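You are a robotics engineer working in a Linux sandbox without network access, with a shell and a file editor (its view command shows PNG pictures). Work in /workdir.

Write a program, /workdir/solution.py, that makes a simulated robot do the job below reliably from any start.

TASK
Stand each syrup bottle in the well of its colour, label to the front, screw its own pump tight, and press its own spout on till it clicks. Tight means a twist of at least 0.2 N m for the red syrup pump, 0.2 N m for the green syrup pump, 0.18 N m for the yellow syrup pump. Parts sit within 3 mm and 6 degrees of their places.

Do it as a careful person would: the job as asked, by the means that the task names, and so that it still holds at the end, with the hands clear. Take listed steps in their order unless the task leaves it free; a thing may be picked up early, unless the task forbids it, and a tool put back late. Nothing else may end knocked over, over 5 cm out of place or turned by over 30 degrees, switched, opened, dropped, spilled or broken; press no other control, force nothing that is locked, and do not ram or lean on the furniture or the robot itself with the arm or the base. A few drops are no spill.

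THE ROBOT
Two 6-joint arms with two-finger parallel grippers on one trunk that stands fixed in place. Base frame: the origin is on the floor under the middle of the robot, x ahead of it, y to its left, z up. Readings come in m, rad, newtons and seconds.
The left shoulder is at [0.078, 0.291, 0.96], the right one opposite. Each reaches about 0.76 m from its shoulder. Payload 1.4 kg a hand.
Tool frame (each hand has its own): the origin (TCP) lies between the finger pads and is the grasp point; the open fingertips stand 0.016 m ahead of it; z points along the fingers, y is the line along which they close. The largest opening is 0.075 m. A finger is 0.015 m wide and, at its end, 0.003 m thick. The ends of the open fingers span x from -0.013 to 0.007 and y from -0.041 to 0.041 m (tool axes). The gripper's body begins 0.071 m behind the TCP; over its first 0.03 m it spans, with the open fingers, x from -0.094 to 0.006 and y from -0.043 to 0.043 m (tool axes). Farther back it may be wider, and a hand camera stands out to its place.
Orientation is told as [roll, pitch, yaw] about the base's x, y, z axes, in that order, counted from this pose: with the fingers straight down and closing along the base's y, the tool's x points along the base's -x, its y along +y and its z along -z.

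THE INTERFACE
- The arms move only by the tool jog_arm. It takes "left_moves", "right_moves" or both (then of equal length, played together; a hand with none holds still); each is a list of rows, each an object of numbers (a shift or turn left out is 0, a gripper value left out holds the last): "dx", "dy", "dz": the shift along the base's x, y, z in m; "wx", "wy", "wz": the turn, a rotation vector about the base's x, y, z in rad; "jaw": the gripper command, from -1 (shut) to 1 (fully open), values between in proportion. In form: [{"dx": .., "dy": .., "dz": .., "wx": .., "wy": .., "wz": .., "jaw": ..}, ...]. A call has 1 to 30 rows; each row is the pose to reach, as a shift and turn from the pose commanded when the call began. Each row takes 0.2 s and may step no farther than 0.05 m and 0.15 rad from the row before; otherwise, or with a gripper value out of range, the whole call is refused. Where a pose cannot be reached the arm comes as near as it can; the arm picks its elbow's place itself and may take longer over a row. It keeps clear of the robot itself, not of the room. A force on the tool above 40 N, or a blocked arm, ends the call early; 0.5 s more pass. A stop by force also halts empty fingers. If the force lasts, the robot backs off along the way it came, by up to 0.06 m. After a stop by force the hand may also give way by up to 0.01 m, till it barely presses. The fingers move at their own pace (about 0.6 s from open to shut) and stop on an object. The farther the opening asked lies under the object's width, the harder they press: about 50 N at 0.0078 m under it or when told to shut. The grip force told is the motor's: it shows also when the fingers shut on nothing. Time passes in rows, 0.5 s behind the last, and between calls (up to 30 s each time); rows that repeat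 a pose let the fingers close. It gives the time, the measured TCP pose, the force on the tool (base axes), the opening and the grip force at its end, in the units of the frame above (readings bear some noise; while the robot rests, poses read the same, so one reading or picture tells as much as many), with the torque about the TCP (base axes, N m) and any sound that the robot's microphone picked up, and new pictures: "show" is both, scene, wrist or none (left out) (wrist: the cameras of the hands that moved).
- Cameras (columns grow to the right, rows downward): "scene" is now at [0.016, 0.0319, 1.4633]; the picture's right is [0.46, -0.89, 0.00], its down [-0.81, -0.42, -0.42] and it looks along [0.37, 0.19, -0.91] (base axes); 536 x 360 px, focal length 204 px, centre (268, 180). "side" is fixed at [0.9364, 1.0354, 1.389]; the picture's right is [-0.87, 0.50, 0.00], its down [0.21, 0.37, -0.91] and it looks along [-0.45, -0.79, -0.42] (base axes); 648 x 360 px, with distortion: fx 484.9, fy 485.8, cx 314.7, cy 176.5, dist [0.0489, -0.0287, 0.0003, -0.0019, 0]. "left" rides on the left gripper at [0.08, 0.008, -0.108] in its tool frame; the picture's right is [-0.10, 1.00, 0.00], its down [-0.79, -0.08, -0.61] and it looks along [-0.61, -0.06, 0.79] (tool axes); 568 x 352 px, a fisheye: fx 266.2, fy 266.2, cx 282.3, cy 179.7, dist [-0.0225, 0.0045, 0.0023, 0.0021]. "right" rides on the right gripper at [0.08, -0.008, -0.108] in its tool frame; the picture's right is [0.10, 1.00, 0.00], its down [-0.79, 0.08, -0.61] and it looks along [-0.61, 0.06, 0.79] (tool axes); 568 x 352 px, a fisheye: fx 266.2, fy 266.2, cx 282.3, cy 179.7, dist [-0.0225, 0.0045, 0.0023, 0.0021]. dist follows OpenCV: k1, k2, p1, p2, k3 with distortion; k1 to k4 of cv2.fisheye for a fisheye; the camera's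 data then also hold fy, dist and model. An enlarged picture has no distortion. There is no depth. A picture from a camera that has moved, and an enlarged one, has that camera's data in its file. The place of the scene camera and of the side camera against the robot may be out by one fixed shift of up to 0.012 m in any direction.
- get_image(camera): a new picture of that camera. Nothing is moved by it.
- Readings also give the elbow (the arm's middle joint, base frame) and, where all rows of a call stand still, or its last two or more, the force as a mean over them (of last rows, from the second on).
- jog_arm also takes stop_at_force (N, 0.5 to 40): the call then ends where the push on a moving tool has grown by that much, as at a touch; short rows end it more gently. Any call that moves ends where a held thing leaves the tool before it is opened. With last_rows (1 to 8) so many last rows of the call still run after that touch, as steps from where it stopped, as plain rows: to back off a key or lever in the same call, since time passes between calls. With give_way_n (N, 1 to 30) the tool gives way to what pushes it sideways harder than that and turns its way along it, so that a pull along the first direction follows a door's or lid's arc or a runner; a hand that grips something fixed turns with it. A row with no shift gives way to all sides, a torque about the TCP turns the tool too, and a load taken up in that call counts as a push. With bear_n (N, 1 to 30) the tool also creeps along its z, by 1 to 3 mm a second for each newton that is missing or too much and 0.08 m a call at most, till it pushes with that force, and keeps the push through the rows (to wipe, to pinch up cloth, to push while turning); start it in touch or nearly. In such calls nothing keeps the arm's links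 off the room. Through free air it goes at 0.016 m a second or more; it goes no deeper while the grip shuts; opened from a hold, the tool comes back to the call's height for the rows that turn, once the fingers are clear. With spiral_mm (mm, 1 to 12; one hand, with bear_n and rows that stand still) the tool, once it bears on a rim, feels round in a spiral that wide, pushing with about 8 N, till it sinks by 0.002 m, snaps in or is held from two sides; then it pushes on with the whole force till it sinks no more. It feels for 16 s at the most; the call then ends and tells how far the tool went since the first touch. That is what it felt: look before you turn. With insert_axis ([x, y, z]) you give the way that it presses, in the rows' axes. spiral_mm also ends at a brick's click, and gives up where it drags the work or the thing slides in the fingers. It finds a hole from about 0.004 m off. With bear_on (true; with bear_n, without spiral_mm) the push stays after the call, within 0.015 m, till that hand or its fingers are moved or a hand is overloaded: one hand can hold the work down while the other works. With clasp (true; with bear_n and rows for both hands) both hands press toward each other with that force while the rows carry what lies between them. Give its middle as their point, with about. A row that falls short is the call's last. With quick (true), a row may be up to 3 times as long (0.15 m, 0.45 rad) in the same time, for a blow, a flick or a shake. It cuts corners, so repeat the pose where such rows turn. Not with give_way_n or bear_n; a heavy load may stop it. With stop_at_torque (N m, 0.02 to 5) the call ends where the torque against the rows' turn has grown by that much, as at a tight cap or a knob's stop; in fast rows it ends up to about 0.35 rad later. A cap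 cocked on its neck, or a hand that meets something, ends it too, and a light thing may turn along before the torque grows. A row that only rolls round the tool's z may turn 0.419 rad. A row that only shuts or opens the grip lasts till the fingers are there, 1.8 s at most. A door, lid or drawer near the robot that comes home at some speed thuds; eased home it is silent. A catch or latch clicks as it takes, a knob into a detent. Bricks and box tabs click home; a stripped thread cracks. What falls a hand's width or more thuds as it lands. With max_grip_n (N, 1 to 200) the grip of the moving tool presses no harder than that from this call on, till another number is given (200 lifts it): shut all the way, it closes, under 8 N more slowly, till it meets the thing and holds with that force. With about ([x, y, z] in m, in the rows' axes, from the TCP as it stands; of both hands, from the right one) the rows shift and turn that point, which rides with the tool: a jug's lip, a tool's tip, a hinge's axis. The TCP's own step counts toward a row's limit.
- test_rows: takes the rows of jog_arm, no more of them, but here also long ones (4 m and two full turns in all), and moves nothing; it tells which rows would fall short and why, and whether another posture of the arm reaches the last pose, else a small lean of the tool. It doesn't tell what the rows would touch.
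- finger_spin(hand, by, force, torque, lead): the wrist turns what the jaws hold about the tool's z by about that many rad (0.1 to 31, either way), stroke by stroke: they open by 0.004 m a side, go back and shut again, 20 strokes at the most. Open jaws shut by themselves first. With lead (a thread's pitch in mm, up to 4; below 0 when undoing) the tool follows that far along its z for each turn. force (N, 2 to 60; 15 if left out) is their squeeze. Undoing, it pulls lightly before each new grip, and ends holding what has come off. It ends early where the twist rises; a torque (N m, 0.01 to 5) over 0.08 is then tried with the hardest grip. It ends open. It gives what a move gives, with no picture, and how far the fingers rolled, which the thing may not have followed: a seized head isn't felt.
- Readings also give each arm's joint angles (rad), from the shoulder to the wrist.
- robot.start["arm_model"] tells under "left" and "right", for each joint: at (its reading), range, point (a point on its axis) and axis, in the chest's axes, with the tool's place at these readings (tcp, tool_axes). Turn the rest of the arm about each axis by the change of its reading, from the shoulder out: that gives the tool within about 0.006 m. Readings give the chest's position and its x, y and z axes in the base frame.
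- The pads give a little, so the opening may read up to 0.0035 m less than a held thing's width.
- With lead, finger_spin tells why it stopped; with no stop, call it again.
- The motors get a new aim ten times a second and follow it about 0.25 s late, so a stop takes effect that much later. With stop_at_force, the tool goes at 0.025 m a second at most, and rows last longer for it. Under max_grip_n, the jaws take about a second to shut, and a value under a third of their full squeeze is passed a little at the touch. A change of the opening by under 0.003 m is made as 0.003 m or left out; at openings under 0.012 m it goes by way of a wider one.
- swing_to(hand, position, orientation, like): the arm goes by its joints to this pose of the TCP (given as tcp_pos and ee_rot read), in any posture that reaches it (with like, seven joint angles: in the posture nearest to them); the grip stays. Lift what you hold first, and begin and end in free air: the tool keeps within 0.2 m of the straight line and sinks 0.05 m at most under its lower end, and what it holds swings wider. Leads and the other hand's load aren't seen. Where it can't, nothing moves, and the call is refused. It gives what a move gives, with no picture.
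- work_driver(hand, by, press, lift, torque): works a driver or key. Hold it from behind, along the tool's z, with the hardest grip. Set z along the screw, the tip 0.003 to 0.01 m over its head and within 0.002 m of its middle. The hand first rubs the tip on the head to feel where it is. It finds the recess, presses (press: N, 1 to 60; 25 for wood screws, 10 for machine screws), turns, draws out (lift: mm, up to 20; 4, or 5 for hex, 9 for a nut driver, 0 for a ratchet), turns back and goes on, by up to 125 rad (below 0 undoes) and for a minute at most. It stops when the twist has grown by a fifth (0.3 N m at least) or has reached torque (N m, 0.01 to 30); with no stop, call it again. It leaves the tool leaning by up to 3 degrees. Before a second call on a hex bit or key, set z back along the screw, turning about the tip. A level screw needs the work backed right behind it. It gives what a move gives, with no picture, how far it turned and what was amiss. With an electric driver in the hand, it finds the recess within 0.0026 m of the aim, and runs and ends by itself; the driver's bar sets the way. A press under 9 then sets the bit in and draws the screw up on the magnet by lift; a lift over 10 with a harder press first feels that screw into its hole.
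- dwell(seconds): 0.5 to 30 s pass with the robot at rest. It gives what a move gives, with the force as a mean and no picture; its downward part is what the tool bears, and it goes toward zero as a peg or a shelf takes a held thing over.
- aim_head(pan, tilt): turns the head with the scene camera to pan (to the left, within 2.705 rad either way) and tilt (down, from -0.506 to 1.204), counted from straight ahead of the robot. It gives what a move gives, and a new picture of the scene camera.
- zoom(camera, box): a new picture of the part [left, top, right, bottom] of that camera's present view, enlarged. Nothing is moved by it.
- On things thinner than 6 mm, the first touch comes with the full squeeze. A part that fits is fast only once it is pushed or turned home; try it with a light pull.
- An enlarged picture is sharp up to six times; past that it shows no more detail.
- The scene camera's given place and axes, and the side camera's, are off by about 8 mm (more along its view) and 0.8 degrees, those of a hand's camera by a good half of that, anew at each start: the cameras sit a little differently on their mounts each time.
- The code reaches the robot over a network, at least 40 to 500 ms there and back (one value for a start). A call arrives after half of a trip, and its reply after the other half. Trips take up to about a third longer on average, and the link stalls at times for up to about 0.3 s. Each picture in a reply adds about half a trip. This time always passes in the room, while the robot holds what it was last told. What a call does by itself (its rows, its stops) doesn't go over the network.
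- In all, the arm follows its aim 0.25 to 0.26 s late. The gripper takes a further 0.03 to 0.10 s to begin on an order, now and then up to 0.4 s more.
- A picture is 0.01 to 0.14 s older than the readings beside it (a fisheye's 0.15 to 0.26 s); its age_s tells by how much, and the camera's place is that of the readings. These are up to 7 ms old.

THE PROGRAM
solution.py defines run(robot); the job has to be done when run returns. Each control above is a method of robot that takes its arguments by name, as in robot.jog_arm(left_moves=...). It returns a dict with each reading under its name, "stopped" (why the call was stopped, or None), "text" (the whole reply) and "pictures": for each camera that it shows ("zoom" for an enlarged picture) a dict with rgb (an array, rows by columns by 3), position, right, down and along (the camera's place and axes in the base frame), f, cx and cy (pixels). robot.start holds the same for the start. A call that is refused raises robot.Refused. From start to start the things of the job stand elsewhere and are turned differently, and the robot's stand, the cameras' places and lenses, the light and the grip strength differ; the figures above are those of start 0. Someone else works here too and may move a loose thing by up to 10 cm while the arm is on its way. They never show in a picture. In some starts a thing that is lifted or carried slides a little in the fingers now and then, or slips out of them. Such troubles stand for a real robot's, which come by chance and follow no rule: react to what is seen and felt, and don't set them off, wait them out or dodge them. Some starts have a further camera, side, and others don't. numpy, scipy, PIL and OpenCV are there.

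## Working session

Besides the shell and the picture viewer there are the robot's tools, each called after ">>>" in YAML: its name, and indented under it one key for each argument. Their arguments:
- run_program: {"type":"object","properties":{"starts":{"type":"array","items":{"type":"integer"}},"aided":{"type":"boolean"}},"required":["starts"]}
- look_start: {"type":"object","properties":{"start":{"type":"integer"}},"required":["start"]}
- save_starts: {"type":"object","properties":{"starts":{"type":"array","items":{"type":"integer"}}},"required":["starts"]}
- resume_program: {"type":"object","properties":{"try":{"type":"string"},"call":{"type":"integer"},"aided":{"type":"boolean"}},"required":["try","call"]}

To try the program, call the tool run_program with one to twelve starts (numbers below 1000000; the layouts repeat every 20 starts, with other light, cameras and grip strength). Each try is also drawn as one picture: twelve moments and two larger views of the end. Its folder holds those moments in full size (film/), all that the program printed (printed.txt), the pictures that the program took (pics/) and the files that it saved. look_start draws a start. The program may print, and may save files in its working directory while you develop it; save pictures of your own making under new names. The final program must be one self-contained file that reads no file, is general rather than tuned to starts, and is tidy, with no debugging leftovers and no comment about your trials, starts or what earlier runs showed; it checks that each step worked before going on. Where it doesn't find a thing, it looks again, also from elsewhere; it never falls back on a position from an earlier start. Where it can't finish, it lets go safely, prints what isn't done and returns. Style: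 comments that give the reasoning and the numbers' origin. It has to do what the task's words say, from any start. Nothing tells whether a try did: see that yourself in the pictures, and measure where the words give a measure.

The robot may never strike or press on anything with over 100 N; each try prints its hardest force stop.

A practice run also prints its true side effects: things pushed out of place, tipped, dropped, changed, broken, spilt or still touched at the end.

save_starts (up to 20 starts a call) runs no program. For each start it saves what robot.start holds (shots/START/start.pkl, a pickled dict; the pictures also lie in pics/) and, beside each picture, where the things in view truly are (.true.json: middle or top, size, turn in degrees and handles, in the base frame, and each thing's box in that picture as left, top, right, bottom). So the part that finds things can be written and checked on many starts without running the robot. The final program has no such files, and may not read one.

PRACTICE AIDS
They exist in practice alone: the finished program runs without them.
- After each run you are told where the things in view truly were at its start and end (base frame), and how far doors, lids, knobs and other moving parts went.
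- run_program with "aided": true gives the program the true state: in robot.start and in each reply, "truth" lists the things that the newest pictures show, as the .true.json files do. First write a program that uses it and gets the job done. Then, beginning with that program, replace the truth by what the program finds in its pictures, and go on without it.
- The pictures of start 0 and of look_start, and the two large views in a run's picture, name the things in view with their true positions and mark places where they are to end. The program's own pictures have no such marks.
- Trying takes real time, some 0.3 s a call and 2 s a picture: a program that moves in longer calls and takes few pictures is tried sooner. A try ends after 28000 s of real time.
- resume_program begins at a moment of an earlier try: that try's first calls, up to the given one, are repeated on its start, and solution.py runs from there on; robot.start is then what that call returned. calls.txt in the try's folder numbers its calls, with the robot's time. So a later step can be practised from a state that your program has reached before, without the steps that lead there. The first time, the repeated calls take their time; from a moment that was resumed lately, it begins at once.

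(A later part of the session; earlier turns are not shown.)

```bash
cd /workdir; cat src/c_vision.py src/d_arm.py
```

```text
# ---------------------------------------------------------------- fitting shapes to pictures

Fit = namedtuple("Fit", "pose score shown merit")
PAINTS = COLOURS + ("wood", "glass", "rim", "white", "black")
SEARCHED = 160          # outline points that a coarse search scores
NO_FIT = Fit(None, 0.0, 0.0, -np.inf)


def ramp(values, low, high):
    return np.clip((values - low) / (high - low), 0, 1)


def sample(image, pixels):
    return cv2.remap(image, np.float32(pixels), None, cv2.INTER_LINEAR,
                     borderMode=cv2.BORDER_REPLICATE)


def freedom(lean, yaw, across, height, pivot=(0, 0, 0), azimuth=0.0):
    """How far a pose may be out, as one-sigma twists in the thing's own frame.

    `lean` and `across` may be pairs, for the axis along the azimuth and the one square to it.
    """
    both = np.ones(2)
    twists = np.kron(np.eye(2), turn(azimuth * UP)) * np.r_[lean * both, yaw, across * both, height]
    twists[3:, :3] = np.cross(pivot, twists[:3, :3].T).T
    return twists


def twisted(pose, twist):
    return pose @ frame(twist[3:], turn(twist[:3]))


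def camera_of(picture):
    return frame(picture["position"],
                 squared(np.c_[picture["right"], picture["down"], picture["along"]]))


class View:
    """A picture without distortion, taken from `eye`. Shapes are posed in the camera's frame."""

    def __init__(self, picture):
        self.focal = picture["f"]
        self.centre = np.array([picture["cx"], picture["cy"]]) - 0.5
        self.eye = camera_of(picture)
        self.rgb = cv2.GaussianBlur(np.float32(picture["rgb"]), (0, 0), 0.8)
        self.size = np.array(self.rgb.shape[1::-1])
        self.open = np.ones(self.rgb.shape[:2], np.uint8)
        self.maps = self.paint_maps()

    def paint_maps(self):
        """For each paint, a picture that is higher by about 1 inside it than outside."""
        # The table, the card and the floor are grey, which tells the light's cast.
        pixels = self.rgb[::4, ::4].reshape(-1, 3)
        top, low = pixels.max(1), pixels.min(1)
        grey = pixels[(low > 45) & (top < 240) & (low > 0.8 * top)]
        cast = np.median(grey / grey.mean(1, keepdims=True), 0) if len(grey) > 200 else np.ones(3)
        r, g, b = cv2.split(self.rgb / np.float32(cast))
        top, low = np.maximum(np.maximum(r, g), b) + 8, np.minimum(np.minimum(r, g), b) + 8
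        # Hue is the colour's lead over the other channels as a share of the brightness, so
        # shade leaves it alone. The pink trays reach 0.3 in red. The wood is near 0.27 in yellow,
        # and so is a yellow top that mirrors the lamp, so both count as partly yellow.
        warm = (np.minimum(r, g) - b) / top
        tan = ramp(r - g, -0.04 * top, 0.02 * top)
        return {"red": ramp((r - np.maximum(g, b)) / top, 0.3, 0.5) * ramp(warm, 0.3, 0.2),
                "green": ramp((g - np.maximum(r, b)) / top, 0.1, 0.3),
                "yellow": (0.4 * ramp(warm, 0.1, 0.25) + 0.6 * ramp(warm, 0.3, 0.52)) * tan,
                "pink": ramp((r - g) / top, 0.08, 0.2) * ramp(warm, 0.1, 0.04),
                "grey": ramp(low / top, 0.75, 0.9),
                "wood": ramp(warm, 0.06, 0.18) * tan,
                # Frosted glass adds a white haze, which lifts the darkest channel by a tenth.
                "glass": np.log(low) / 0.12,
                "rim": np.log(low) / 0.1,
                "white": np.log(low) / 0.5,
                "black": -np.log(top) / 0.6}

    def project(self, points):
        return points[..., :2] / np.maximum(points[..., 2:], 1e-3) * self.focal + self.centre

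    def pixels(self, spots):
        return self.project(carry(inverse(self.eye), spots))

    def spot(self, pixel, height):
        """The point of this height in the base frame that a pixel shows."""
        ray = self.eye[:3, :3] @ np.r_[(pixel - self.centre) / self.focal, 1]
        return self.eye[:3, 3] + ray * (height - self.eye[2, 3]) / min(ray[2], -1e-3)

    def without(self, shape, pose, margin):
        """The mask of what can be seen, less this shape and a margin around it."""
        mask = self.open.copy()
        for p in shape:
            points = carry(pose, p.points)
            if points[:, 2].min() > 0.01:
                hull = cv2.convexHull(np.int32(self.project(points)))
                cv2.fillConvexPoly(mask, hull, 0)
                width = 2 * margin * self.focal / points[:, 2].mean()
                cv2.polylines(mask, [hull], True, 0, max(1, int(width)))
        return mask

    def hide(self, shape, pose, margin=1.5 * MM):
        """Leaves what lies behind this shape out of all later fits."""
        self.open = self.without(shape, pose, margin)

    def blobs(self, paint, mask):
        """The middle pixels of the patches of this paint."""
        _, _, stats, middles = cv2.connectedComponentsWithStats(mask * (self.maps[paint] > 0.5))
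        return middles[1:][stats[1:, cv2.CC_STAT_AREA] >= 20]

    def shows(self, pixels):
        spots = np.clip(np.int32(pixels + 0.5), 0, self.size - 1)
        inside = ((pixels > 2) & (pixels < self.size - 3)).all(-1)
        return inside & (self.open[spots[..., 1], spots[..., 0]] > 0)

    def edges(self, shape, pose, step):
        """The outline's points, their pixels, their outward normals there and their paints."""
        points, tangents, paints = outline(shape, inverse(pose)[:3, 3], step)
        ahead = carry(pose, points)[:, 2] > 0.02
        points, tangents, paints = points[ahead], tangents[ahead], paints[ahead]
        pixels = self.project(carry(pose, points))
        along = self.project(carry(pose, points + 0.1 * MM * tangents)) - pixels
        return points, pixels, unit(along @ [[0, -1], [1, 0]] + 1e-12), paints

    def contrast(self, shape, pose, twists, reach):
        """For each twist of the pose, how well the paints end where the outline says.

        The paints are compared `reach` inside and outside of the outline.
        """
        points, _, normals, paints = self.edges(shape, pose, 2 * MM)
        chosen = np.flatnonzero(np.isin(paints, PAINTS))
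        if len(chosen) < 8:
            return np.zeros(len(twists))
        chosen = chosen[::len(chosen) // SEARCHED + 1]
        points, normals, paints = points[chosen], normals[chosen], paints[chosen]
        spread = max(1.0, reach * self.focal / np.median(carry(pose, points)[:, 2]))
        axes = np.float32(pose[:3, :3] @ turn(twists[:, :3]))
        places = np.float32(carry(pose, twists[:, 3:]))
        total, weights = 0.0, 0.0
        for paint in set(paints):
            mine = paints == paint
            pixels = np.float32(self.project(
                np.float32(points[mine]) @ axes.transpose(0, 2, 1) + places[:, None]))
            level = self.blurred(paint, spread / 2)
            inner, outer = (sample(level, pixels + np.float32(s * spread * normals[mine]))
                            for s in (-1, 1))
            if paint == "rim":
                inner, outer = sample(level, pixels), np.maximum(inner, outer)
            # Chance edges match glass far more often than they match a colour.
            weight = 0.5 if paint in ("glass", "wood") else 1.0
            total += weight * (np.clip(inner - outer, -0.3, 1) * self.shows(pixels)).sum(1)
            weights += weight * mine.sum()
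        return total / weights

    def blurred(self, paint, sigma):
        key = (paint, round(2 * np.log2(sigma)))
        if key not in self.maps:
            self.maps[key] = cv2.GaussianBlur(self.maps[paint], (0, 0), 2 ** (key[1] / 2))
        return self.maps[key]

    def search(self, shape, pose, free, tries):
        """The best pose within about 2.5 sigma: random poses, then ever finer ones near the best."""
        chance = np.random.default_rng(0)
        amounts = chance.normal(size=(tries, 6)) * 1.2
        amounts[0] = 0
        arm = np.ptp(np.vstack([p.points for p in shape]), axis=0).max() / 2
        moves = np.linalg.norm(free[3:], axis=0) + arm * np.linalg.norm(free[:3], axis=0)
        for reach in (3 * MM, 2.4 * MM, 1.8 * MM, 1.3 * MM, 1 * MM):
            scores = self.contrast(shape, pose, amounts @ free.T, reach)
            scores -= 0.004 * (amounts ** 2).sum(1)
            best = amounts[np.argsort(-scores)[:16]]
            steps = np.minimum(0.5, 0.8 * reach / np.maximum(moves, 1e-9))
            amounts = np.repeat(best, min(60, tries // 16), 0)
            amounts = np.vstack([best, amounts + chance.normal(size=amounts.shape) * steps])
        return twisted(pose, free @ best[0]), scores.max()

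    def nearest_edges(self, pixels, normals, paints, span, depth):
        """How far along each normal the fitting edge lies, and whether there is one."""
        offsets = np.arange(-span - 2, span + 2.1, 0.5)
        lines = pixels[:, None] + offsets[:, None] * normals[:, None]
        sideways = (normals @ [[0, 1], [-1, 0]])[:, None]

        def profile(image, out=0.0):
            return sum(sample(image, lines + out * normals[:, None] + s * sideways)
                       for s in (-1.5, 0, 1.5)) / 3

        rgb = profile(self.rgb)
        slope = np.linalg.norm(rgb[:, 5:-3] - rgb[:, 3:-5], axis=2)
        merit = ramp(slope, 2, 14)
        for paint in set(paints) & set(PAINTS):
            mine = paints == paint
            level = profile(self.maps[paint])[mine]
            # A white part in shade may also be darker than what lies behind it.
            merit[mine] = np.maximum(ramp(level[:, :-8] - level[:, 8:], 0.1, 0.7),
                                     merit[mine] * 0.6 * (paint == "white"))
            if paint == "glass":
                slope[mine] = level[:, 3:-5] - level[:, 5:-3]
            if paint == "rim":
                width = max(2.0, 1.5 * MM * self.focal / depth)
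                smooth = self.blurred(paint, width / 4)
                inner, middle, outer = (profile(smooth, s * width)[mine, 4:-4] for s in (-1, 0, 1))
                slope[mine] = middle - (inner + outer) / 2
                merit[mine] = ramp(middle - np.maximum(inner, outer), 0.0, 0.7)
        before, here, after = slope[:, :-2], slope[:, 1:-1], slope[:, 2:]
        offsets = offsets[5:-5]
        merit = merit[:, 1:-1] * (here >= before) * (here > after)
        merit *= (0.7 + 0.3 * here / (here.max(1, keepdims=True) + 1e-6))
        merit *= np.exp(-(offsets / span) ** 2)
        at = np.arange(len(pixels)), merit.argmax(1)
        peak = (before - after)[at] / np.minimum((before - 2 * here + after)[at], -1e-6)
        return offsets[at[1]] + np.clip(peak, -1, 1) / 4, merit[at] > 0.08

    def refine(self, shape, pose, expected, free, spans):
        """Draws the outline onto the picture's edges, looking for them within ever fewer pixels."""
        stiffness = np.linalg.inv(free @ free.T + 1e-12 * np.eye(6))
        depth = np.linalg.norm(carry(pose, shape[0].points.mean(0)))
        step = np.clip(6 * depth / self.focal, 1 * MM, 4 * MM)
        for span in spans:
            points, pixels, normals, paints = self.edges(shape, pose, step)
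            shown = self.shows(pixels)
            if shown.sum() < 20:
                return NO_FIT
            points, pixels, normals, paints = (a[shown] for a in (points, pixels, normals, paints))
            offsets, found = self.nearest_edges(pixels, normals, paints, span, depth)
            target = (normals * pixels).sum(1) + offsets
            coloured = np.isin(paints, COLOURS)
            # Neighbouring points err together, so each counts as if good to 1.5 px only, and
            # the faint, doubled edges of glass to 3 px.
            trust = 1 / np.where(paints == "glass", 3.0, 1.5) ** 2
            # Only a colour's edge is sure to be the right one when it is found far off.
            doubt = np.where(coloured, span / 3, min(span / 4, 2))
            for _ in range(4):
                seen = carry(pose, points)
                miss = target - (normals * self.project(seen)).sum(1)
                pull = np.c_[normals, -(normals * seen[:, :2]).sum(1) / seen[:, 2]]
                pull = (pull * self.focal / seen[:, 2:]) @ pose[:3, :3]
                slopes = np.c_[np.cross(points, pull), pull]
                weights = found * trust / (1 + (miss / doubt) ** 2)
                back = inverse(pose) @ expected
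                strayed = np.r_[turn_vector(back), back[:3, 3]]
                pose = twisted(pose, np.linalg.solve(slopes.T * weights @ slopes + stiffness,
                                                     slopes.T * weights @ miss + stiffness @ strayed))
        # From close by, the shapes' own errors of half a millimetre come to more than 1.5 px.
        close = max(1.5, 0.5 * MM * self.focal / depth)
        merit = np.average(found * np.exp(-(miss / close) ** 2), weights=trust)
        # The surest paint that is in view decides whether the thing is there at all.
        judges = coloured if coloured.sum() >= 20 else np.ones(len(paints), bool)
        return Fit(pose, (found & (abs(miss) < close))[judges].mean(), shown.mean(),
                   merit - 0.002 * strayed @ stiffness @ strayed)

    def find(self, shape, expected, free, tries=3000):
        """The best fit of a shape near where it is expected."""
        searched = self.search(shape, expected, free, tries)[0]
        wide, narrow = (20, 14, 10, 7, 5, 3.5, 2.5, 2.5), (7, 5, 3.5, 2.5, 2.5)
        return max((self.refine(shape, pose, expected, free, spans)
                    for pose, spans in ((searched, wide), (searched, narrow), (expected, narrow))),
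                   key=lambda fit: fit.merit)


def enlarged(robot, camera, low, high):
    return View(robot.zoom(camera=camera, box=[int(v) for v in (*low, *high)])["pictures"]["zoom"])
# ---------------------------------------------------------------- the arms

FINGERS_DOWN = np.diag([-1.0, 1.0, -1.0])
WIDEST = 75 * MM
# The joints' stiffness in N m per rad, from the torque readings while pressing on a firm top.
STIFFNESS = np.array([200, 320, 220, 30, 17, 7])
MOST_LAG = np.repeat([15 * MM, 3 * DEG], 3)
ROW = ("dx", "dy", "dz", "wx", "wy", "wz")


def angle_about(axis, start, end):
    """The turn about an axis that takes one direction nearest to another."""
    return np.arctan2(np.cross(start, end) @ axis,
                      (start * end).sum(-1) - (start @ axis) * (end @ axis))


class Joints:
    """An arm's chain: a turntable, three parallel hinges, and two wrist axes that cross."""

    def __init__(self, model, chest):
        real = np.any(model["axis"], axis=1)
        self.points = carry(chest, model["point"])[real]
        self.axes = unit(np.array(model["axis"])[real] @ chest[:3, :3].T)
        self.limits = (np.array(model["range"]) - np.array(model["at"])[:, None])[real]
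        self.tool = chest @ frame(model["tcp"], squared(np.transpose(model["tool_axes"])))
        last = self.axes[5]
        self.wrist = self.points[5] + last * ((self.points[4] - self.points[5]) @ last)

    def solve(self, poses):
        """For many tool poses, the joints' turns since the start and the reach that is left."""
        base, shoulder, elbow, knuckle = self.points[:4]
        table, hinge, _, _, fifth, sixth = self.axes
        moves = poses @ inverse(self.tool)
        wrist = each(moves[:, :3, :3], self.wrist) + moves[:, :3, 3]
        q1 = angle_about(table, self.wrist - base, wrist - base)
        back = turn(-q1[:, None] * table)
        wrist, axes = base + each(back, wrist - base), back @ moves[:, :3, :3]
        side = np.sign(np.cross(hinge, sixth) @ fifth)
        pitch = angle_about(hinge, fifth, side * np.cross(hinge, axes @ sixth))
        pitched = turn(pitch[:, None] * hinge)
        axes = pitched.transpose(0, 2, 1) @ axes
        q5 = angle_about(fifth, sixth, axes @ sixth)
        q6 = angle_about(sixth, fifth, turn(-q5[:, None] * fifth) @ axes @ fifth)
        span = wrist + pitched @ (knuckle - self.wrist) - shoulder
        upper, fore = elbow - shoulder, knuckle - elbow
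        bend = angle_about(hinge, upper, fore)
        cosine = ((span ** 2).sum(1) - upper @ upper - fore @ fore) / (
            2 * np.linalg.norm(upper) * np.linalg.norm(fore))
        q3 = np.sign(bend) * np.arccos(np.clip(cosine, -1, 1)) - bend
        q2 = angle_about(hinge, upper + turn(q3[:, None] * hinge) @ fore, span)
        return (np.c_[q1, q2, q3, wrap(pitch - q2 - q3), q5, q6],
                np.linalg.norm(upper) + np.linalg.norm(fore) - np.linalg.norm(span, axis=1))

    def room(self, poses):
        """For many tool poses, how far the joints stay from their limits; below 0 if out of reach."""
        angles, reach = self.solve(poses)
        room = np.minimum(angles - self.limits[:, 0], self.limits[:, 1] - angles).min(1)
        # A nearly straight elbow gains no more reach, so there 3 mm that are left count as a degree.
        return np.minimum(room, (reach - 8 * MM) / (3 * MM) * DEG)

    def jacobian(self, pose):
        """The tool's shift and turn for a turn of each joint."""
        moved, columns = np.eye(4), []
        for point, axis, angle in zip(self.points, self.axes, self.solve(pose[None])[0][0]):
            now = moved[:3, :3] @ axis
            columns.append(np.r_[np.cross(now, pose[:3, 3] - carry(moved, point)), now])
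            moved = moved @ frame(point, turn(angle * axis)) @ frame(-point)
        return np.transpose(columns)


class Arm:
    """One arm. Its true pose is its reading plus an error, which every look measures anew."""

    def __init__(self, robot, side):
        self.robot, self.side = robot, side
        start = robot.start
        chest = frame(start["chest position"], np.transpose(start["chest axes"]))
        self.joints = Joints(start["arm_model"][side], chest)
        self.base = self.joints.points[0]
        self.error = np.zeros(6)
        self.load = self.hold = None    # the thing in the fingers, and its pose in the tool's frame
        self.at = None                  # the thing that the fingers are round, held or not
        self.sounds = []
        self.note(start)
        self.command, self.lag = self.reading, np.zeros(6)
        self.picture = start["pictures"].get(side) or robot.get_image(camera=side)["pictures"][side]
        # Where the camera is said to sit in the tool's frame, and where it is found to sit.
        self.mount = self.camera = inverse(self.reading) @ camera_of(self.picture)
        # The picture's far sides would stretch the rest of an enlargement out of all use.
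        height, width = self.picture["rgb"].shape[:2]
        self.field = np.array([[0.2 * width, 0], [0.8 * width, height]])

    def __str__(self):
        return f"the {self.side} arm"

    def note(self, reply):
        def value(name):
            return np.array(reply[f"{self.side}_{name}"])
        axes = Rotation.from_euler("xyz", value("ee_rot")).as_matrix() @ FINGERS_DOWN
        self.reading = frame(value("tcp_pos"), axes)
        self.opening = value("grip_width")
        self.force, self.torque = value("force"), value("ft_torque")
        self.sounds += [reply["heard"]] if reply.get("heard") else []

    @property
    def pose(self):
        return nudged(self.reading, self.error)

    @property
    def load_pose(self):
        return self.pose @ self.hold

    @property
    def slack(self):
        """The command under which the tool would stay where it is without pushing on anything."""
        return nudged(self.reading, self.lag)

    def locate(self, pose):
        self.error = offset(self.reading, pose)

    def room(self, poses):
        return self.joints.room(nudged(poses, -self.error))

    def balls(self, opening):
        """The room that the hand and its load take, if the fingers open at least this far."""
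        balls = hand_balls(max(self.opening, opening))
        if self.load:
            points = carry(self.hold, self.load.points[::5])
            balls = np.vstack([balls, np.c_[points, np.zeros(len(points))]])
        return balls

    def jog(self, commands, opening=None, **options):
        """Plays these commanded poses as rows; tells why it was stopped, if it was."""
        jaw = {} if opening is None else {"jaw": float(np.clip(2 * opening / WIDEST - 1, -1, 1))}
        for first in range(0, len(commands), 30):
            part = commands[first:first + 30]
            rows = [dict(zip(ROW, offset(self.command, pose).tolist()), **jaw) for pose in part]
            reply = self.robot.jog_arm(**{self.side + "_moves": rows}, **options)
            self.note(reply)
            stopped = reply["stopped"]
            # A stop takes the command back to where the tool has got.
            self.command = self.slack if stopped else part[-1]
            if self.load and (self.opening < KINDS[self.load.kind].width / 2
                              or "left the tool" in (stopped or "")):
                thing, self.load = self.load, None
                thing.put(None)
                raise Setback(f"{thing} has slipped out of the fingers")
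            if stopped:
                return stopped
        return None

    def follow(self, aims, pace, **options):
        """Commands these poses in turn, by about `pace` a row."""
        commands = between([self.command] + aims, pace, min(0.14, 5 * pace))
        # The arm goes on creeping for about a second after its last step.
        return self.jog(commands + commands[-1:] * 3, **options)

    def move(self, poses, pace=30 * MM, touching=False, **options):
        """Brings the tool through these true poses.

        Each move in free air measures how far the soft joints lag, and later moves allow for it.
        """
        if self.room(np.array(poses)).min() < -DEG:
            raise Setback(f"{self} does not reach far enough")
        stopped = self.follow([nudged(pose, self.lag - self.error) for pose in poses], pace, **options)
        if not touching:
            # A part of the lag is chance, so only a part of each change is taken over.
            self.lag += 0.7 * (offset(self.reading, self.command) - self.lag)
            self.lag = np.clip(self.lag, -MOST_LAG, MOST_LAG)
        return stopped

    def shift(self, by, pace, **options):
        """Moves without a turn, which leaves the wrist's play where it is: the surest small move."""
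        return self.follow([frame(by) @ self.command], pace, **options)

    def push(self, slack, force):
        """Pushes straight down with about this force, from the command that pushes with none.

        A command that only went down would also push forward, as the joints give unequally.
        """
        jacobian = self.joints.jacobian(self.reading)
        return self.follow([nudged(slack, jacobian @ (-force * jacobian[2] / STIFFNESS))], 1.5 * MM)

    def settle(self, pose, within):
        """Comes to rest at a pose close by, in spite of the joints' friction."""
        for _ in range(4):
            miss = pose[:3, 3] - self.pose[:3, 3]
            if np.linalg.norm(miss) < within:
                break
            self.shift(0.7 * miss, 1 * MM)

    def grip(self, opening, **options):
        self.jog([self.command] * 3, opening, **options)

    def pixels(self, pose, spots):
        """Where the hand's camera shows these points when the tool has this pose."""
        rays = carry(inverse(pose @ self.camera), spots)
        sideways = np.linalg.norm(rays[:, :2], axis=1, keepdims=True) + 1e-9
        # In a fisheye the distance from the centre goes with the angle.
        pixels = rays[:, :2] / sideways * np.arctan2(sideways, rays[:, 2:]) * self.picture["f"]
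        return pixels + (self.picture["cx"], self.picture["cy"])

    def sees(self, pose, spots):
        """The share of these points that lies well within the field, when the tool has this pose."""
        pixels = self.pixels(pose, spots)
        return ((pixels > self.field[0] + 20) & (pixels < self.field[1] - 20)).all(1).mean()

    def view(self, spots, margin):
        """An enlarged picture of these points and of `margin` around them, the fingers masked."""
        pixels = self.pixels(self.pose, spots)
        distance = np.linalg.norm(spots - (self.pose @ self.camera)[:3, 3], axis=1).mean()
        spare = margin / distance * self.picture["f"]
        low = np.clip(pixels.min(0) - spare, self.field[0], self.field[1] - 60)
        high = np.clip(pixels.max(0) + spare, low + 60, self.field[1])
        view = enlarged(self.robot, self.side, low, high)
        self.reading = view.eye @ inverse(self.mount)
        view.eye = self.pose @ self.camera
        view.hide(finger_shape(self.opening), inverse(self.camera))
        return view
```

```bash
cd /workdir; cat src/e_things.py src/f_plan.py src/g_bench.py
```

```text
# ---------------------------------------------------------------- the things and the room they take

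# How each kind is handled: its width between the pads, the pads' height on it, how far it must
# rise to come clear of a seat, and in degrees how far it may sway on that way, and the hand's
# headings, tilts and sideways leans on it.
Kind = namedtuple("Kind", "width pads lift sways headings tilts leans")
KINDS = {
    "bottle": Kind(BOTTLE_WIDTH, 72 * MM, 45 * MM, (0,), range(0, 360, 90), (10, 20, 30, 40), (0,)),
    "pump": Kind(COLLAR_WIDTH, 12 * MM, 118 * MM, range(0, 30, 5), range(0, 360, 15),
                 range(15, 55, 5), (0,)),
    # The nozzle has to pass between the fingers. A hand that leans can take a spout from close
    # beside the rack; the light spout then squares itself to the pads.
    "spout": Kind(HEAD_WIDTH, 17 * MM, 25 * MM, (0,), (-40, -20, 0, 20, 40, 145, 160, 180, 200, 215),
                  (0, 10, 20, 30, 40), (0, -5, 5, -10, 10)),
}
PAD = np.array([1, 0, 10]) * MM     # where the fingers touch a thing, in the tool's frame
GAP = 16 * MM                       # how much wider than a thing the fingers come to it

Column = namedtuple("Column", "middle axes half radius top")


class Thing:
    """A part, the thing that it sits in or on, if any, and its pose, if that is known."""

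    def __init__(self, kind, colour=None):
        self.kind, self.colour = kind, colour
        self.seat = self.local = None
        self.fast = False       # whether it is home: in its well, tight, or clicked
        self.plain = False      # whether it is a bottle whose label has yet to be found
        self.failed_ways = []   # the grips with which taking it has gone wrong

    def __str__(self):
        return f"the {self.colour} {self.kind}" if self.colour else f"the {self.kind}"

    def put(self, pose, seat=None):
        self.seat, self.local = seat, inverse(seat.pose) @ pose if seat else pose

    @property
    def known(self):
        return all(thing.local is not None for thing in [self] + self.supports())

    @property
    def pose(self):
        return self.seat.pose @ self.local if self.seat else self.local

    @property
    def shape(self):
        if self.kind == "bottle":
            return [p for p in bottle_shape(self.colour, whole=self.seat is None)
                    if not (self.plain and p.paint == self.colour)]
        if self.kind == "pump":
            return pump_shape(self.colour, whole=self.seat is None)
        if self.kind == "spout":
            return spout_shape(self.colour)
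        return {"stand": stand_shape, "rack": rack_shape}[self.kind]()

    @property
    def points(self):
        return np.vstack([p.points for p in self.shape])

    @property
    def spots(self):
        return carry(self.pose, self.points)

    @property
    def middle(self):
        return self.spots.mean(0)

    def supports(self):
        return [self.seat] + self.seat.supports() if self.seat else []

    @property
    def base(self):
        return ([self] + self.supports())[-1]

    def columns(self):
        """Each solid piece as a rounded column, from its top down to the table."""
        for p in self.shape:
            if p.paint not in LINES and np.ptp(p.points[:, 2]) > 0 and p.facing is None:
                points = carry(self.pose, p.points)
                plan = np.float32(points[:, :2] / MM)
                middle, size, angle = cv2.minAreaRect(plan)
                corners = size[0] * size[1] - cv2.contourArea(cv2.convexHull(plan))
                radius = min(np.sqrt(max(corners, 0) / (4 - np.pi)), min(size) / 2)
                yield Column(np.array(middle) * MM, turn(angle * DEG * UP)[:2, :2],
                             np.array(size) / 2 * MM, radius * MM, points[:, 2].max())


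def hand_balls(opening):
    """The hand as balls (x, y, z, radius) in the tool's frame.

    Those far from the TCP are padded by some 5 mm, which a turn of 2 degrees makes there.
    """
    balls = [(x, y, z, 15) for x in (-84, -57, -31, -4) for y in (-33, 0, 33) for z in (-81, -105)]
    balls += [(-10, 0, -65, 12), (45, 0, -115, 24), (80, -6, -108, 25), (80, 6, -108, 25)]
    for z, thick, xs in ((15, 3, (4, -5)), (2, 6, (3, -16)), (-11, 9, (1, -13, -27)),
                         (-30, 17, (-3, -22, -40)), (-50, 26, (-8, -30, -52))):
        balls += [(x, side * (opening / MM + thick) / 2, z, thick / 2)
                  for x in xs for side in (-1, 1)]
    return np.array(balls) * MM


def gaps(columns, poses, balls):
    """For each pose and column, the least gap to the balls; 0.05 m stands for any wider one."""
    result = np.full((len(poses), len(columns)), 0.05)
    spots = balls[:, :3] @ poses[:, :3, :3].transpose(0, 2, 1) + poses[:, None, :3, 3]
    low, high = (spots - balls[:, 3:]).min(1), (spots + balls[:, 3:]).max(1)
    for k, column in enumerate(columns):
        reach = abs(column.axes) @ column.half + 0.05
        near = ((low < np.r_[column.middle + reach, column.top + 0.05]).all(1)
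                & (high[:, :2] > column.middle - reach).all(1))
        out = abs((spots[near, :, :2] - column.middle) @ column.axes) - column.half + column.radius
        aside = np.hypot(*np.maximum(out, 0).transpose(2, 0, 1)) - column.radius
        above = spots[near, :, 2] - column.top
        gap = np.where((aside > 0) & (above > 0), np.hypot(aside, above), np.maximum(aside, above))
        result[near, k] = np.minimum((gap - balls[:, 3]).min(1, initial=1), 0.05)
    return result
# ---------------------------------------------------------------- planning

LOOK_BACK = 90 * MM     # the hand comes to a thing, and leaves it, over this length of its own z
STRAIGHT = 30 * MM      # a thing leaves its seat straight up for at least this far
LEAST_GAP = 2 * MM
WIDE_GAP = 40 * MM      # kept where the hand has not looked yet: the readings may be out by 25 mm
LEAST_ROOM = 5 * DEG
RELAY_COST = 6          # what one more setting down is worth, against the costs of `strain`

Leg = namedtuple("Leg", "arm grip rest way")


class Rest(namedtuple("Rest", "local seat cost", defaults=[0.0])):
    """A place for a thing: a pose against its seat or, without a seat, in the base frame."""

    @property
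    def pose(self):
        return self.seat.pose @ self.local if self.seat else self.local


def hand_axes(azimuth, tilt):
    """The hand facing along the azimuth, its fingers tilted that way from straight down."""
    return turn(azimuth * UP) @ turn([0, -tilt, 0]) @ FINGERS_DOWN


def azimuth_of(hand):
    return np.arctan2(-hand[0, 1], hand[1, 1])


def bearing(arm, pose):
    """The azimuth at which the arm points straight out to this pose."""
    out = pose[:2, 3] - arm.base[:2]
    return np.arctan2(out[1], out[0])


def grip_on(kind, azimuth, tilt, lean=0.0):
    """The tool's pose in the frame of the thing that it grips."""
    axes = turn(lean * heading(azimuth)) @ hand_axes(azimuth, tilt)
    return frame(KINDS[kind].pads * UP, axes) @ frame(-PAD)


def backed(poses, distance):
    return poses @ frame([0, 0, -distance])


def drawn_out(arm, poses, pivots, height, sway):
    """Poses after a rise along an axis through the pivots that leans toward the arm's base."""
    leans = turn(sway * np.cross(UP, unit((arm.base - pivots) * [1, 1, 0])))
    drawn = poses.copy()
    drawn[..., :3, :3] = leans @ poses[..., :3, :3]
    drawn[..., :3, 3] = pivots + each(leans, poses[..., :3, 3] - pivots + height * UP)
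    return drawn


def stretch(arm, hands):
    """How awkward these tool poses are for the arm and for its camera."""
    room = arm.room(hands)
    # Near 25 degrees of tilt the camera sees a thing best, from the side and from above.
    tilt = np.arccos(np.clip(-hands[:, 2, 2], -1, 1))
    return np.where(room < LEAST_ROOM, np.inf,
                    3 * np.exp(-abs(room - LEAST_ROOM) / (5 * DEG)) + (tilt / (20 * DEG) - 1.25) ** 2)


def lifting(arm, hands, kind):
    """For each of a kind's sways, how awkward it is to lift such a thing from these tool poses."""
    return np.array([stretch(arm, drawn_out(arm, hands, hands[:, :3, 3], kind.lift, sway * DEG))
                     + sway / 20 for sway in kind.sways])


def strain(arm, hands, kind, columns, lift=True):
    """How awkward it is to come to each of these tool poses; infinite where it can't be done."""
    cost = stretch(arm, hands)
    near = np.flatnonzero(np.isfinite(cost))
    if len(near):
        hands = hands[near]
        stations = [hands, backed(hands, LOOK_BACK / 2), backed(hands, LOOK_BACK)]
        reaches = [stretch(arm, poses) for poses in stations]
        if lift:
            reaches += [stretch(arm, raised(hands, STRAIGHT)), lifting(arm, hands, kind).min(0)]
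        balls = hand_balls(kind.width + GAP)
        gap = np.min([gaps(columns, poses, balls) for poses in stations], axis=0)
        crowding = 3 * np.exp((LEAST_GAP - gap) / (6 * MM)).sum(1)
        cost[near] = np.where(gap.min(1) < LEAST_GAP, np.inf, np.max(reaches, axis=0) + crowding)
    return cost


def way_out(arm, kind, hand, pivot):
    """Tells the tool's pose at any height on its way out of a seat, or into it.

    An arm can't lift a pump straight up by its tube's length from a far place. Once the thick
    body is out, the pump may lean, as long as the tube passes through the middle of the hole.
    """
    sway = kind.sways[lifting(arm, hand[None], kind).argmin()] * DEG
    return lambda height: drawn_out(arm, hand, pivot, height, sway * ramp(height, STRAIGHT, 100 * MM))


def next_leg(arms, thing, goals, rests, columns):
    """The next carry on the cheapest way to one of the goals, with up to two rests between.

    A rest lets the other arm take the thing over, or the same arm take it from another side.
    """
    kind = KINDS[thing.kind]
    ways = list(itertools.product(kind.headings, kind.tilts))
    grips = np.array([[grip_on(thing.kind, *np.radians([*way, lean])) for way in ways]
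                      for lean in kind.leans])

    def costs(places, choices=grips[0], hands=arms):
        """Indexed by place, and by arm and way together."""
        poses = (np.array([place.pose for place in places])[:, None] @ choices).reshape(-1, 4, 4)
        return np.hstack([strain(arm, poses, kind, columns)
                          .reshape(len(places), -1) for arm in hands])

    holders = [arm for arm in arms if arm.load is thing]
    if holders:
        held = inverse(holders[0].hold)
    else:
        leaning = np.vstack([costs([thing], choices) + abs(lean) / 4
                             for lean, choices in zip(kind.leans, grips)])
        taking = leaning.min(0)
        np.add.at(taking, thing.failed_ways, 3)

    def first_carry(places, placing):
        return costs(places, held[None], holders) if holders else taking + placing

    ending = costs(goals)
    places, total = goals, first_carry(goals, ending)
    if rests and total.min() > RELAY_COST:
        resting, onward = costs(rests), ending
        tolls = RELAY_COST + np.array([[rest.cost] for rest in rests])
        for _ in range(2):
            remaining = tolls + (resting + onward.min(0)).min(1, keepdims=True)
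            onward = np.vstack([ending, resting + remaining])
        places, total = goals + rests, np.vstack([total, first_carry(rests, resting) + remaining])
    if not np.isfinite(total.min()):
        raise Setback(f"no arm can take {thing} to its place")
    place, way = np.unravel_index(total.argmin(), total.shape)
    if holders:
        return Leg(holders[0], held, places[place], None)
    grip = grips[leaning[:, way].argmin(), way % len(ways)]
    return Leg(arms[way // len(ways)], grip, places[place], way)


def best_stroke(arms, pump, columns):
    """The arm, the tilt and the first and last azimuth for strokes that turn a pump clockwise."""
    options = []
    for arm, tilt in itertools.product(arms, np.radians(range(15, 50, 5))):
        azimuths = bearing(arm, pump.pose) + np.radians(range(120, -125, -5))
        hands = frame(pump.pose[:3, 3]) @ np.array([grip_on("pump", a, tilt) for a in azimuths])
        cost = strain(arm, hands, KINDS["pump"], columns, lift=False)
        # Over more than 80 degrees the arm's errors change enough to tug at the bottle.
        for steps in (16, 12, 9, 6, 4):
            options += [(cost[k:k + steps + 1].max() + 32 / steps, arm, tilt, *azimuths[[k, k + steps]])
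                        for k in range(len(cost) - steps)]
    cost, *stroke = min(options, key=lambda option: option[0])
    if not np.isfinite(cost):
        raise Setback(f"no arm has room to turn {pump}")
    return stroke


def route(arm, goal, columns, balls):
    """A way through free air: up, across and down, as low and as straight as is clear."""
    ends = arm.pose, goal

    def facing(pose):
        """The hand's azimuth, counted from the arm's own so that it never wraps round."""
        return bearing(arm, pose) + wrap(azimuth_of(pose) - bearing(arm, pose))

    def via(pose, height, inward):
        return frame(max(height - pose[2, 3], 0) * UP - inward * heading(bearing(arm, pose))) @ pose

    swung = facing(goal) - facing(ends[0])
    end_gaps = gaps(columns, np.array(ends), balls)
    least_room = min(arm.room(np.array(ends)).min() - DEG, 2 * DEG)
    best, best_cost = None, np.inf
    for rise, inward in itertools.product(np.arange(-0.12, 0.22, 0.02), np.arange(0, 0.13, 0.04)):
        height = max(pose[2, 3] for pose in ends) + rise
        first, last = (via(pose, height, inward) for pose in ends)
        halves = [nudged(pose, np.r_[0, 0, 0, sign * swung / 2 * UP])
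                  for pose, sign in ((first, 1), (last, -1))]
        path = [ends[0], first, nudged(halves[0], offset(*halves) / 2), last, goal]
        length = sum(apart(a, b)[0] for a, b in zip(path, path[1:]))
        if length > best_cost:
            continue
        poses = np.array(between(path, 10 * MM, 4 * DEG))
        gap = gaps(columns, poses, balls)
        # A column that is near at either end has to be left behind little by little.
        away = np.linalg.norm(poses[:, None, :3, 3] - np.array(ends)[:, :3, 3], axis=2)
        wanted = np.minimum((end_gaps + 0.2 * away[..., None]).min(1) - MM, WIDE_GAP)
        cost = length + np.max(wanted - gap, initial=0) / (10 * MM)
        clear = (gap > np.minimum(end_gaps.min(0) - 4 * MM, 10 * MM)).all()
        if clear and cost < best_cost and arm.room(poses).min() > least_room:
            best, best_cost = path[1:], cost
    if best is None:
        raise Setback(f"{arm} has no free way")
    return best
# ---------------------------------------------------------------- finding the things

WORK_AREA = np.array([[0.27, -0.45], [0.70, 0.62]])     # where the arms can work on the table
# The merit from which a thing counts as found: midway between that of true and of chance fits.
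FOUND = {"stand": 0.55, "rack": 0.6, "pump": 0.6, "bottle": 0.48, "spout": 0.62}
LEVELS = {"stand": STAND_TOP, "rack": RACK_TOP, "bottle": TRAY, "spout": TRAY}


def central(views, spot):
    """The view that shows a point nearest to its middle."""
    return min(views, key=lambda view: np.linalg.norm(view.pixels(spot) - view.size / 2))


def marks(thing):
    """The patches of colour by which a thing is looked for, and where they lie on it."""
    if thing.kind == "stand":
        return [(colour, [-36 * MM, well(colour)[1, 3], 0]) for colour in COLOURS]
    if thing.kind == "rack":
        return [(colour, hole[:3, 3] + 14 * MM * UP) for colour in COLOURS for hole in holes()]
    return [(thing.colour, np.array({"bottle": (-24, 0, 60), "spout": (-4, 0, 16)}[thing.kind]) * MM)]


class Bench:
    """The things of the job, and what pictures tell of their places."""

    def __init__(self):
        self.stand, self.rack = Thing("stand"), Thing("rack")
        # The surest ones come first, so that their colours don't mislead the search for the rest.
        self.parts = {(kind, colour): Thing(kind, colour)
                      for kind in ("pump", "bottle", "spout") for colour in COLOURS}
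        self.things = [self.stand, self.rack, *self.parts.values()]
        self.extent = None      # the hull of the things as first found, which is surely all table

    @property
    def standing(self):
        """The things whose places are known, which leaves out one that is carried."""
        return [thing for thing in self.things if thing.known]

    def columns(self, but=None):
        return [column for thing in self.standing if thing is not but for column in thing.columns()]

    def group(self, base, but=None):
        return [base] + [thing for thing in self.standing
                         if base in thing.supports() and but not in [thing] + thing.supports()]

    def free_holes(self, pump):
        taken = [other.pose for other in self.group(self.rack, pump)[1:]]
        return [hole for hole in holes()
                if all(apart(self.rack.pose @ hole, pose)[0] > PITCH / 2 for pose in taken)]

    def fit(self, view, group, free, tries=3000):
        """Fits things as one body, less what other things hide of them."""
        thing, eye = group[0], view.eye[:3, 3]
        distance = np.linalg.norm(thing.middle - eye)
        shape = []
        for other in self.standing:
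            pose = inverse(thing.pose) @ other.pose
            if other in group:
                shape += placed(other.shape, pose, rise=3 * len(other.supports()))
            elif other not in thing.supports() and (
                    thing in other.supports() or other is not self.stand
                    and np.linalg.norm(other.middle - eye) < distance):
                shape += placed(other.shape, pose, "cover", 20)
        return view.find(shape, inverse(view.eye) @ thing.pose, free, tries)

    def try_out(self, views, thing, rests, yaw, across):
        """Puts a thing where it fits best, near one of these places; tells whether it fits there."""
        best, best_rest = NO_FIT, None
        for rest in rests:
            thing.put(rest.pose, rest.seat)
            view, middle = central(views, thing.middle), thing.points.mean(0)
            free = freedom(1 * DEG, yaw * (thing.kind != "pump"), across, across, middle)
            fit = self.fit(view, self.group(thing), free)
            if fit.shown > 0.5 and fit.merit > max(best.merit, FOUND[thing.kind]):
                # A camera tells a direction well and a distance badly, but the height is known.
                spot = view.spot(view.project(carry(fit.pose, middle)), thing.middle[2])
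                pose = upright(spot, yaw_of(view.eye @ fit.pose)) @ frame(-middle)
                best, best_rest = fit, rest if rest.seat else Rest(pose, None)
        thing.put(*(best_rest.pose, best_rest.seat) if best_rest else [None])
        return thing.known

    def guesses(self, views, thing):
        """The few places where patches of colour that are not accounted for look most like a thing."""
        taken = [p for other in self.standing for p in placed(other.shape, other.pose)
                 if p.paint in COLOURS + ("wood",)]
        chance = np.random.default_rng(0).normal(size=(200, 6))
        scored = []
        for view, (paint, mark) in itertools.product(views, marks(thing)):
            twists = chance @ freedom(0, 5 * DEG, 3 * MM, 0, mark).T
            for pixel in view.blobs(paint, view.without(taken, inverse(view.eye), 3 * MM)):
                spot = view.spot(pixel, LEVELS[thing.kind] + mark[2])
                if (np.clip(spot[:2], *WORK_AREA) == spot[:2]).all() and central(views, spot) is view:
                    poses = [upright(spot, yaw * DEG) @ frame(-np.array(mark))
                             for yaw in range(0, 180 if thing is self.rack else 360, 15)]
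                    scores = np.array([view.contrast(thing.shape, inverse(view.eye) @ pose, twists, 3 * MM)
                                       for pose in poses])
                    scored += [(scores[k].max(), twisted(poses[k], twists[scores[k].argmax()]))
                               for k in np.argsort(-scores.max(1))[:3]]
        return [Rest(pose, None) for _, pose in sorted(scored, key=lambda item: -item[0])[:9]]

    def glass_guesses(self, views, bottle):
        """The few free places where edges look most like a bottle that shows no label."""
        cell, scored = 80 * MM, []
        steps = np.arange(-cell / 2, cell / 2, 4 * MM)
        shifts = box(steps, steps, (0,))
        for spot in box(*(np.arange(low + cell / 2, high, cell) for low, high in WORK_AREA.T), (TRAY,)):
            view = central(views, spot)
            for pose in (upright(spot, yaw * DEG) for yaw in range(0, 90, 15)):
                twists = np.c_[0 * shifts, shifts @ pose[:3, :3]]
                scores = view.contrast(bottle.shape, inverse(view.eye) @ pose, twists, 3 * MM)
                scored.append((scores.max(), twisted(pose, twists[scores.argmax()])))
        poses = np.array([pose for _, pose in sorted(scored, key=lambda item: -item[0])])
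        free = gaps(self.columns(), poses, np.array([[0, 0, 24, 15]]) * MM).min(1, initial=1) > 0
        return [Rest(pose, None) for pose in poses[free][:9]]

    def find_label(self, views, bottle):
        """Takes the label to be on the side that shows its colour, or else on the one least seen."""
        def evidence(pose, view):
            spots = carry(pose, box((-24,), (-12, 0, 12), (42, 50, 70, 78)) * MM)
            pixels = view.pixels(spots)[None]
            facing = max(unit(spots.mean(0) - view.eye[:3, 3]) @ pose[:3, 0], 0)
            return facing * np.mean(view.shows(pixels) * (sample(view.maps[bottle.colour], pixels) - 0.2))

        sides = [bottle.pose @ upright((0, 0, 0), yaw * DEG) for yaw in range(0, 360, 90)]
        bottle.put(max(sides, key=lambda pose: sum(evidence(pose, view) for view in views)))

    def seats(self, thing):
        """The seats in which a part may be without having been put there."""
        if thing.kind == "pump":
            bottle = self.parts["bottle", thing.colour]
            return ([Rest(hole, self.rack) for hole in (self.free_holes(thing) if self.rack.known else [])]
                    + [Rest(frame(PUMP_LOOSE * UP), bottle)] * bottle.fast)
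        return []

    def track(self, views, thing):
        return self.try_out(views, thing, [Rest(thing.pose, None)], 3 * DEG, 9 * MM)

    def seek(self, views, thing, rests=()):
        rests = [*rests, *self.seats(thing), *(self.guesses(views, thing) if thing.kind in LEVELS else [])]
        return self.try_out(views, thing, rests, 5 * DEG, 5 * MM)

    def free_spots(self, views):
        """Places where a loose thing can stand: plain table or plain tray for 40 mm around."""
        cell = 5 * MM
        xs, ys = np.meshgrid(*(np.arange(*ends, cell) for ends in WORK_AREA.T))
        things = [p for thing in self.standing for p in placed(thing.shape, thing.pose)]
        rests = []
        for paint, height in (("grey", TABLE), ("pink", TRAY)):
            spots = np.dstack([xs, ys, np.full(xs.shape, height)])
            plain = np.zeros(xs.shape, bool)
            for view in views:
                ground = view.without(things, inverse(view.eye), 3 * MM) * view.maps[paint]
                pixels = view.pixels(spots)
                plain |= view.shows(pixels) & (sample(ground, pixels) > 0.5)
            room = cv2.distanceTransform(np.uint8(plain), cv2.DIST_L2, 5) * cell
            for spot, radius in zip(spots[::5, ::5].reshape(-1, 3), room[::5, ::5].ravel()):
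                if radius > 40 * MM and cv2.pointPolygonTest(self.extent, spot[:2].tolist(), False) > 0:
                    rests.append(Rest(frame(spot), None, 3 * np.exp((40 * MM - radius) / (10 * MM))))
        return rests
```

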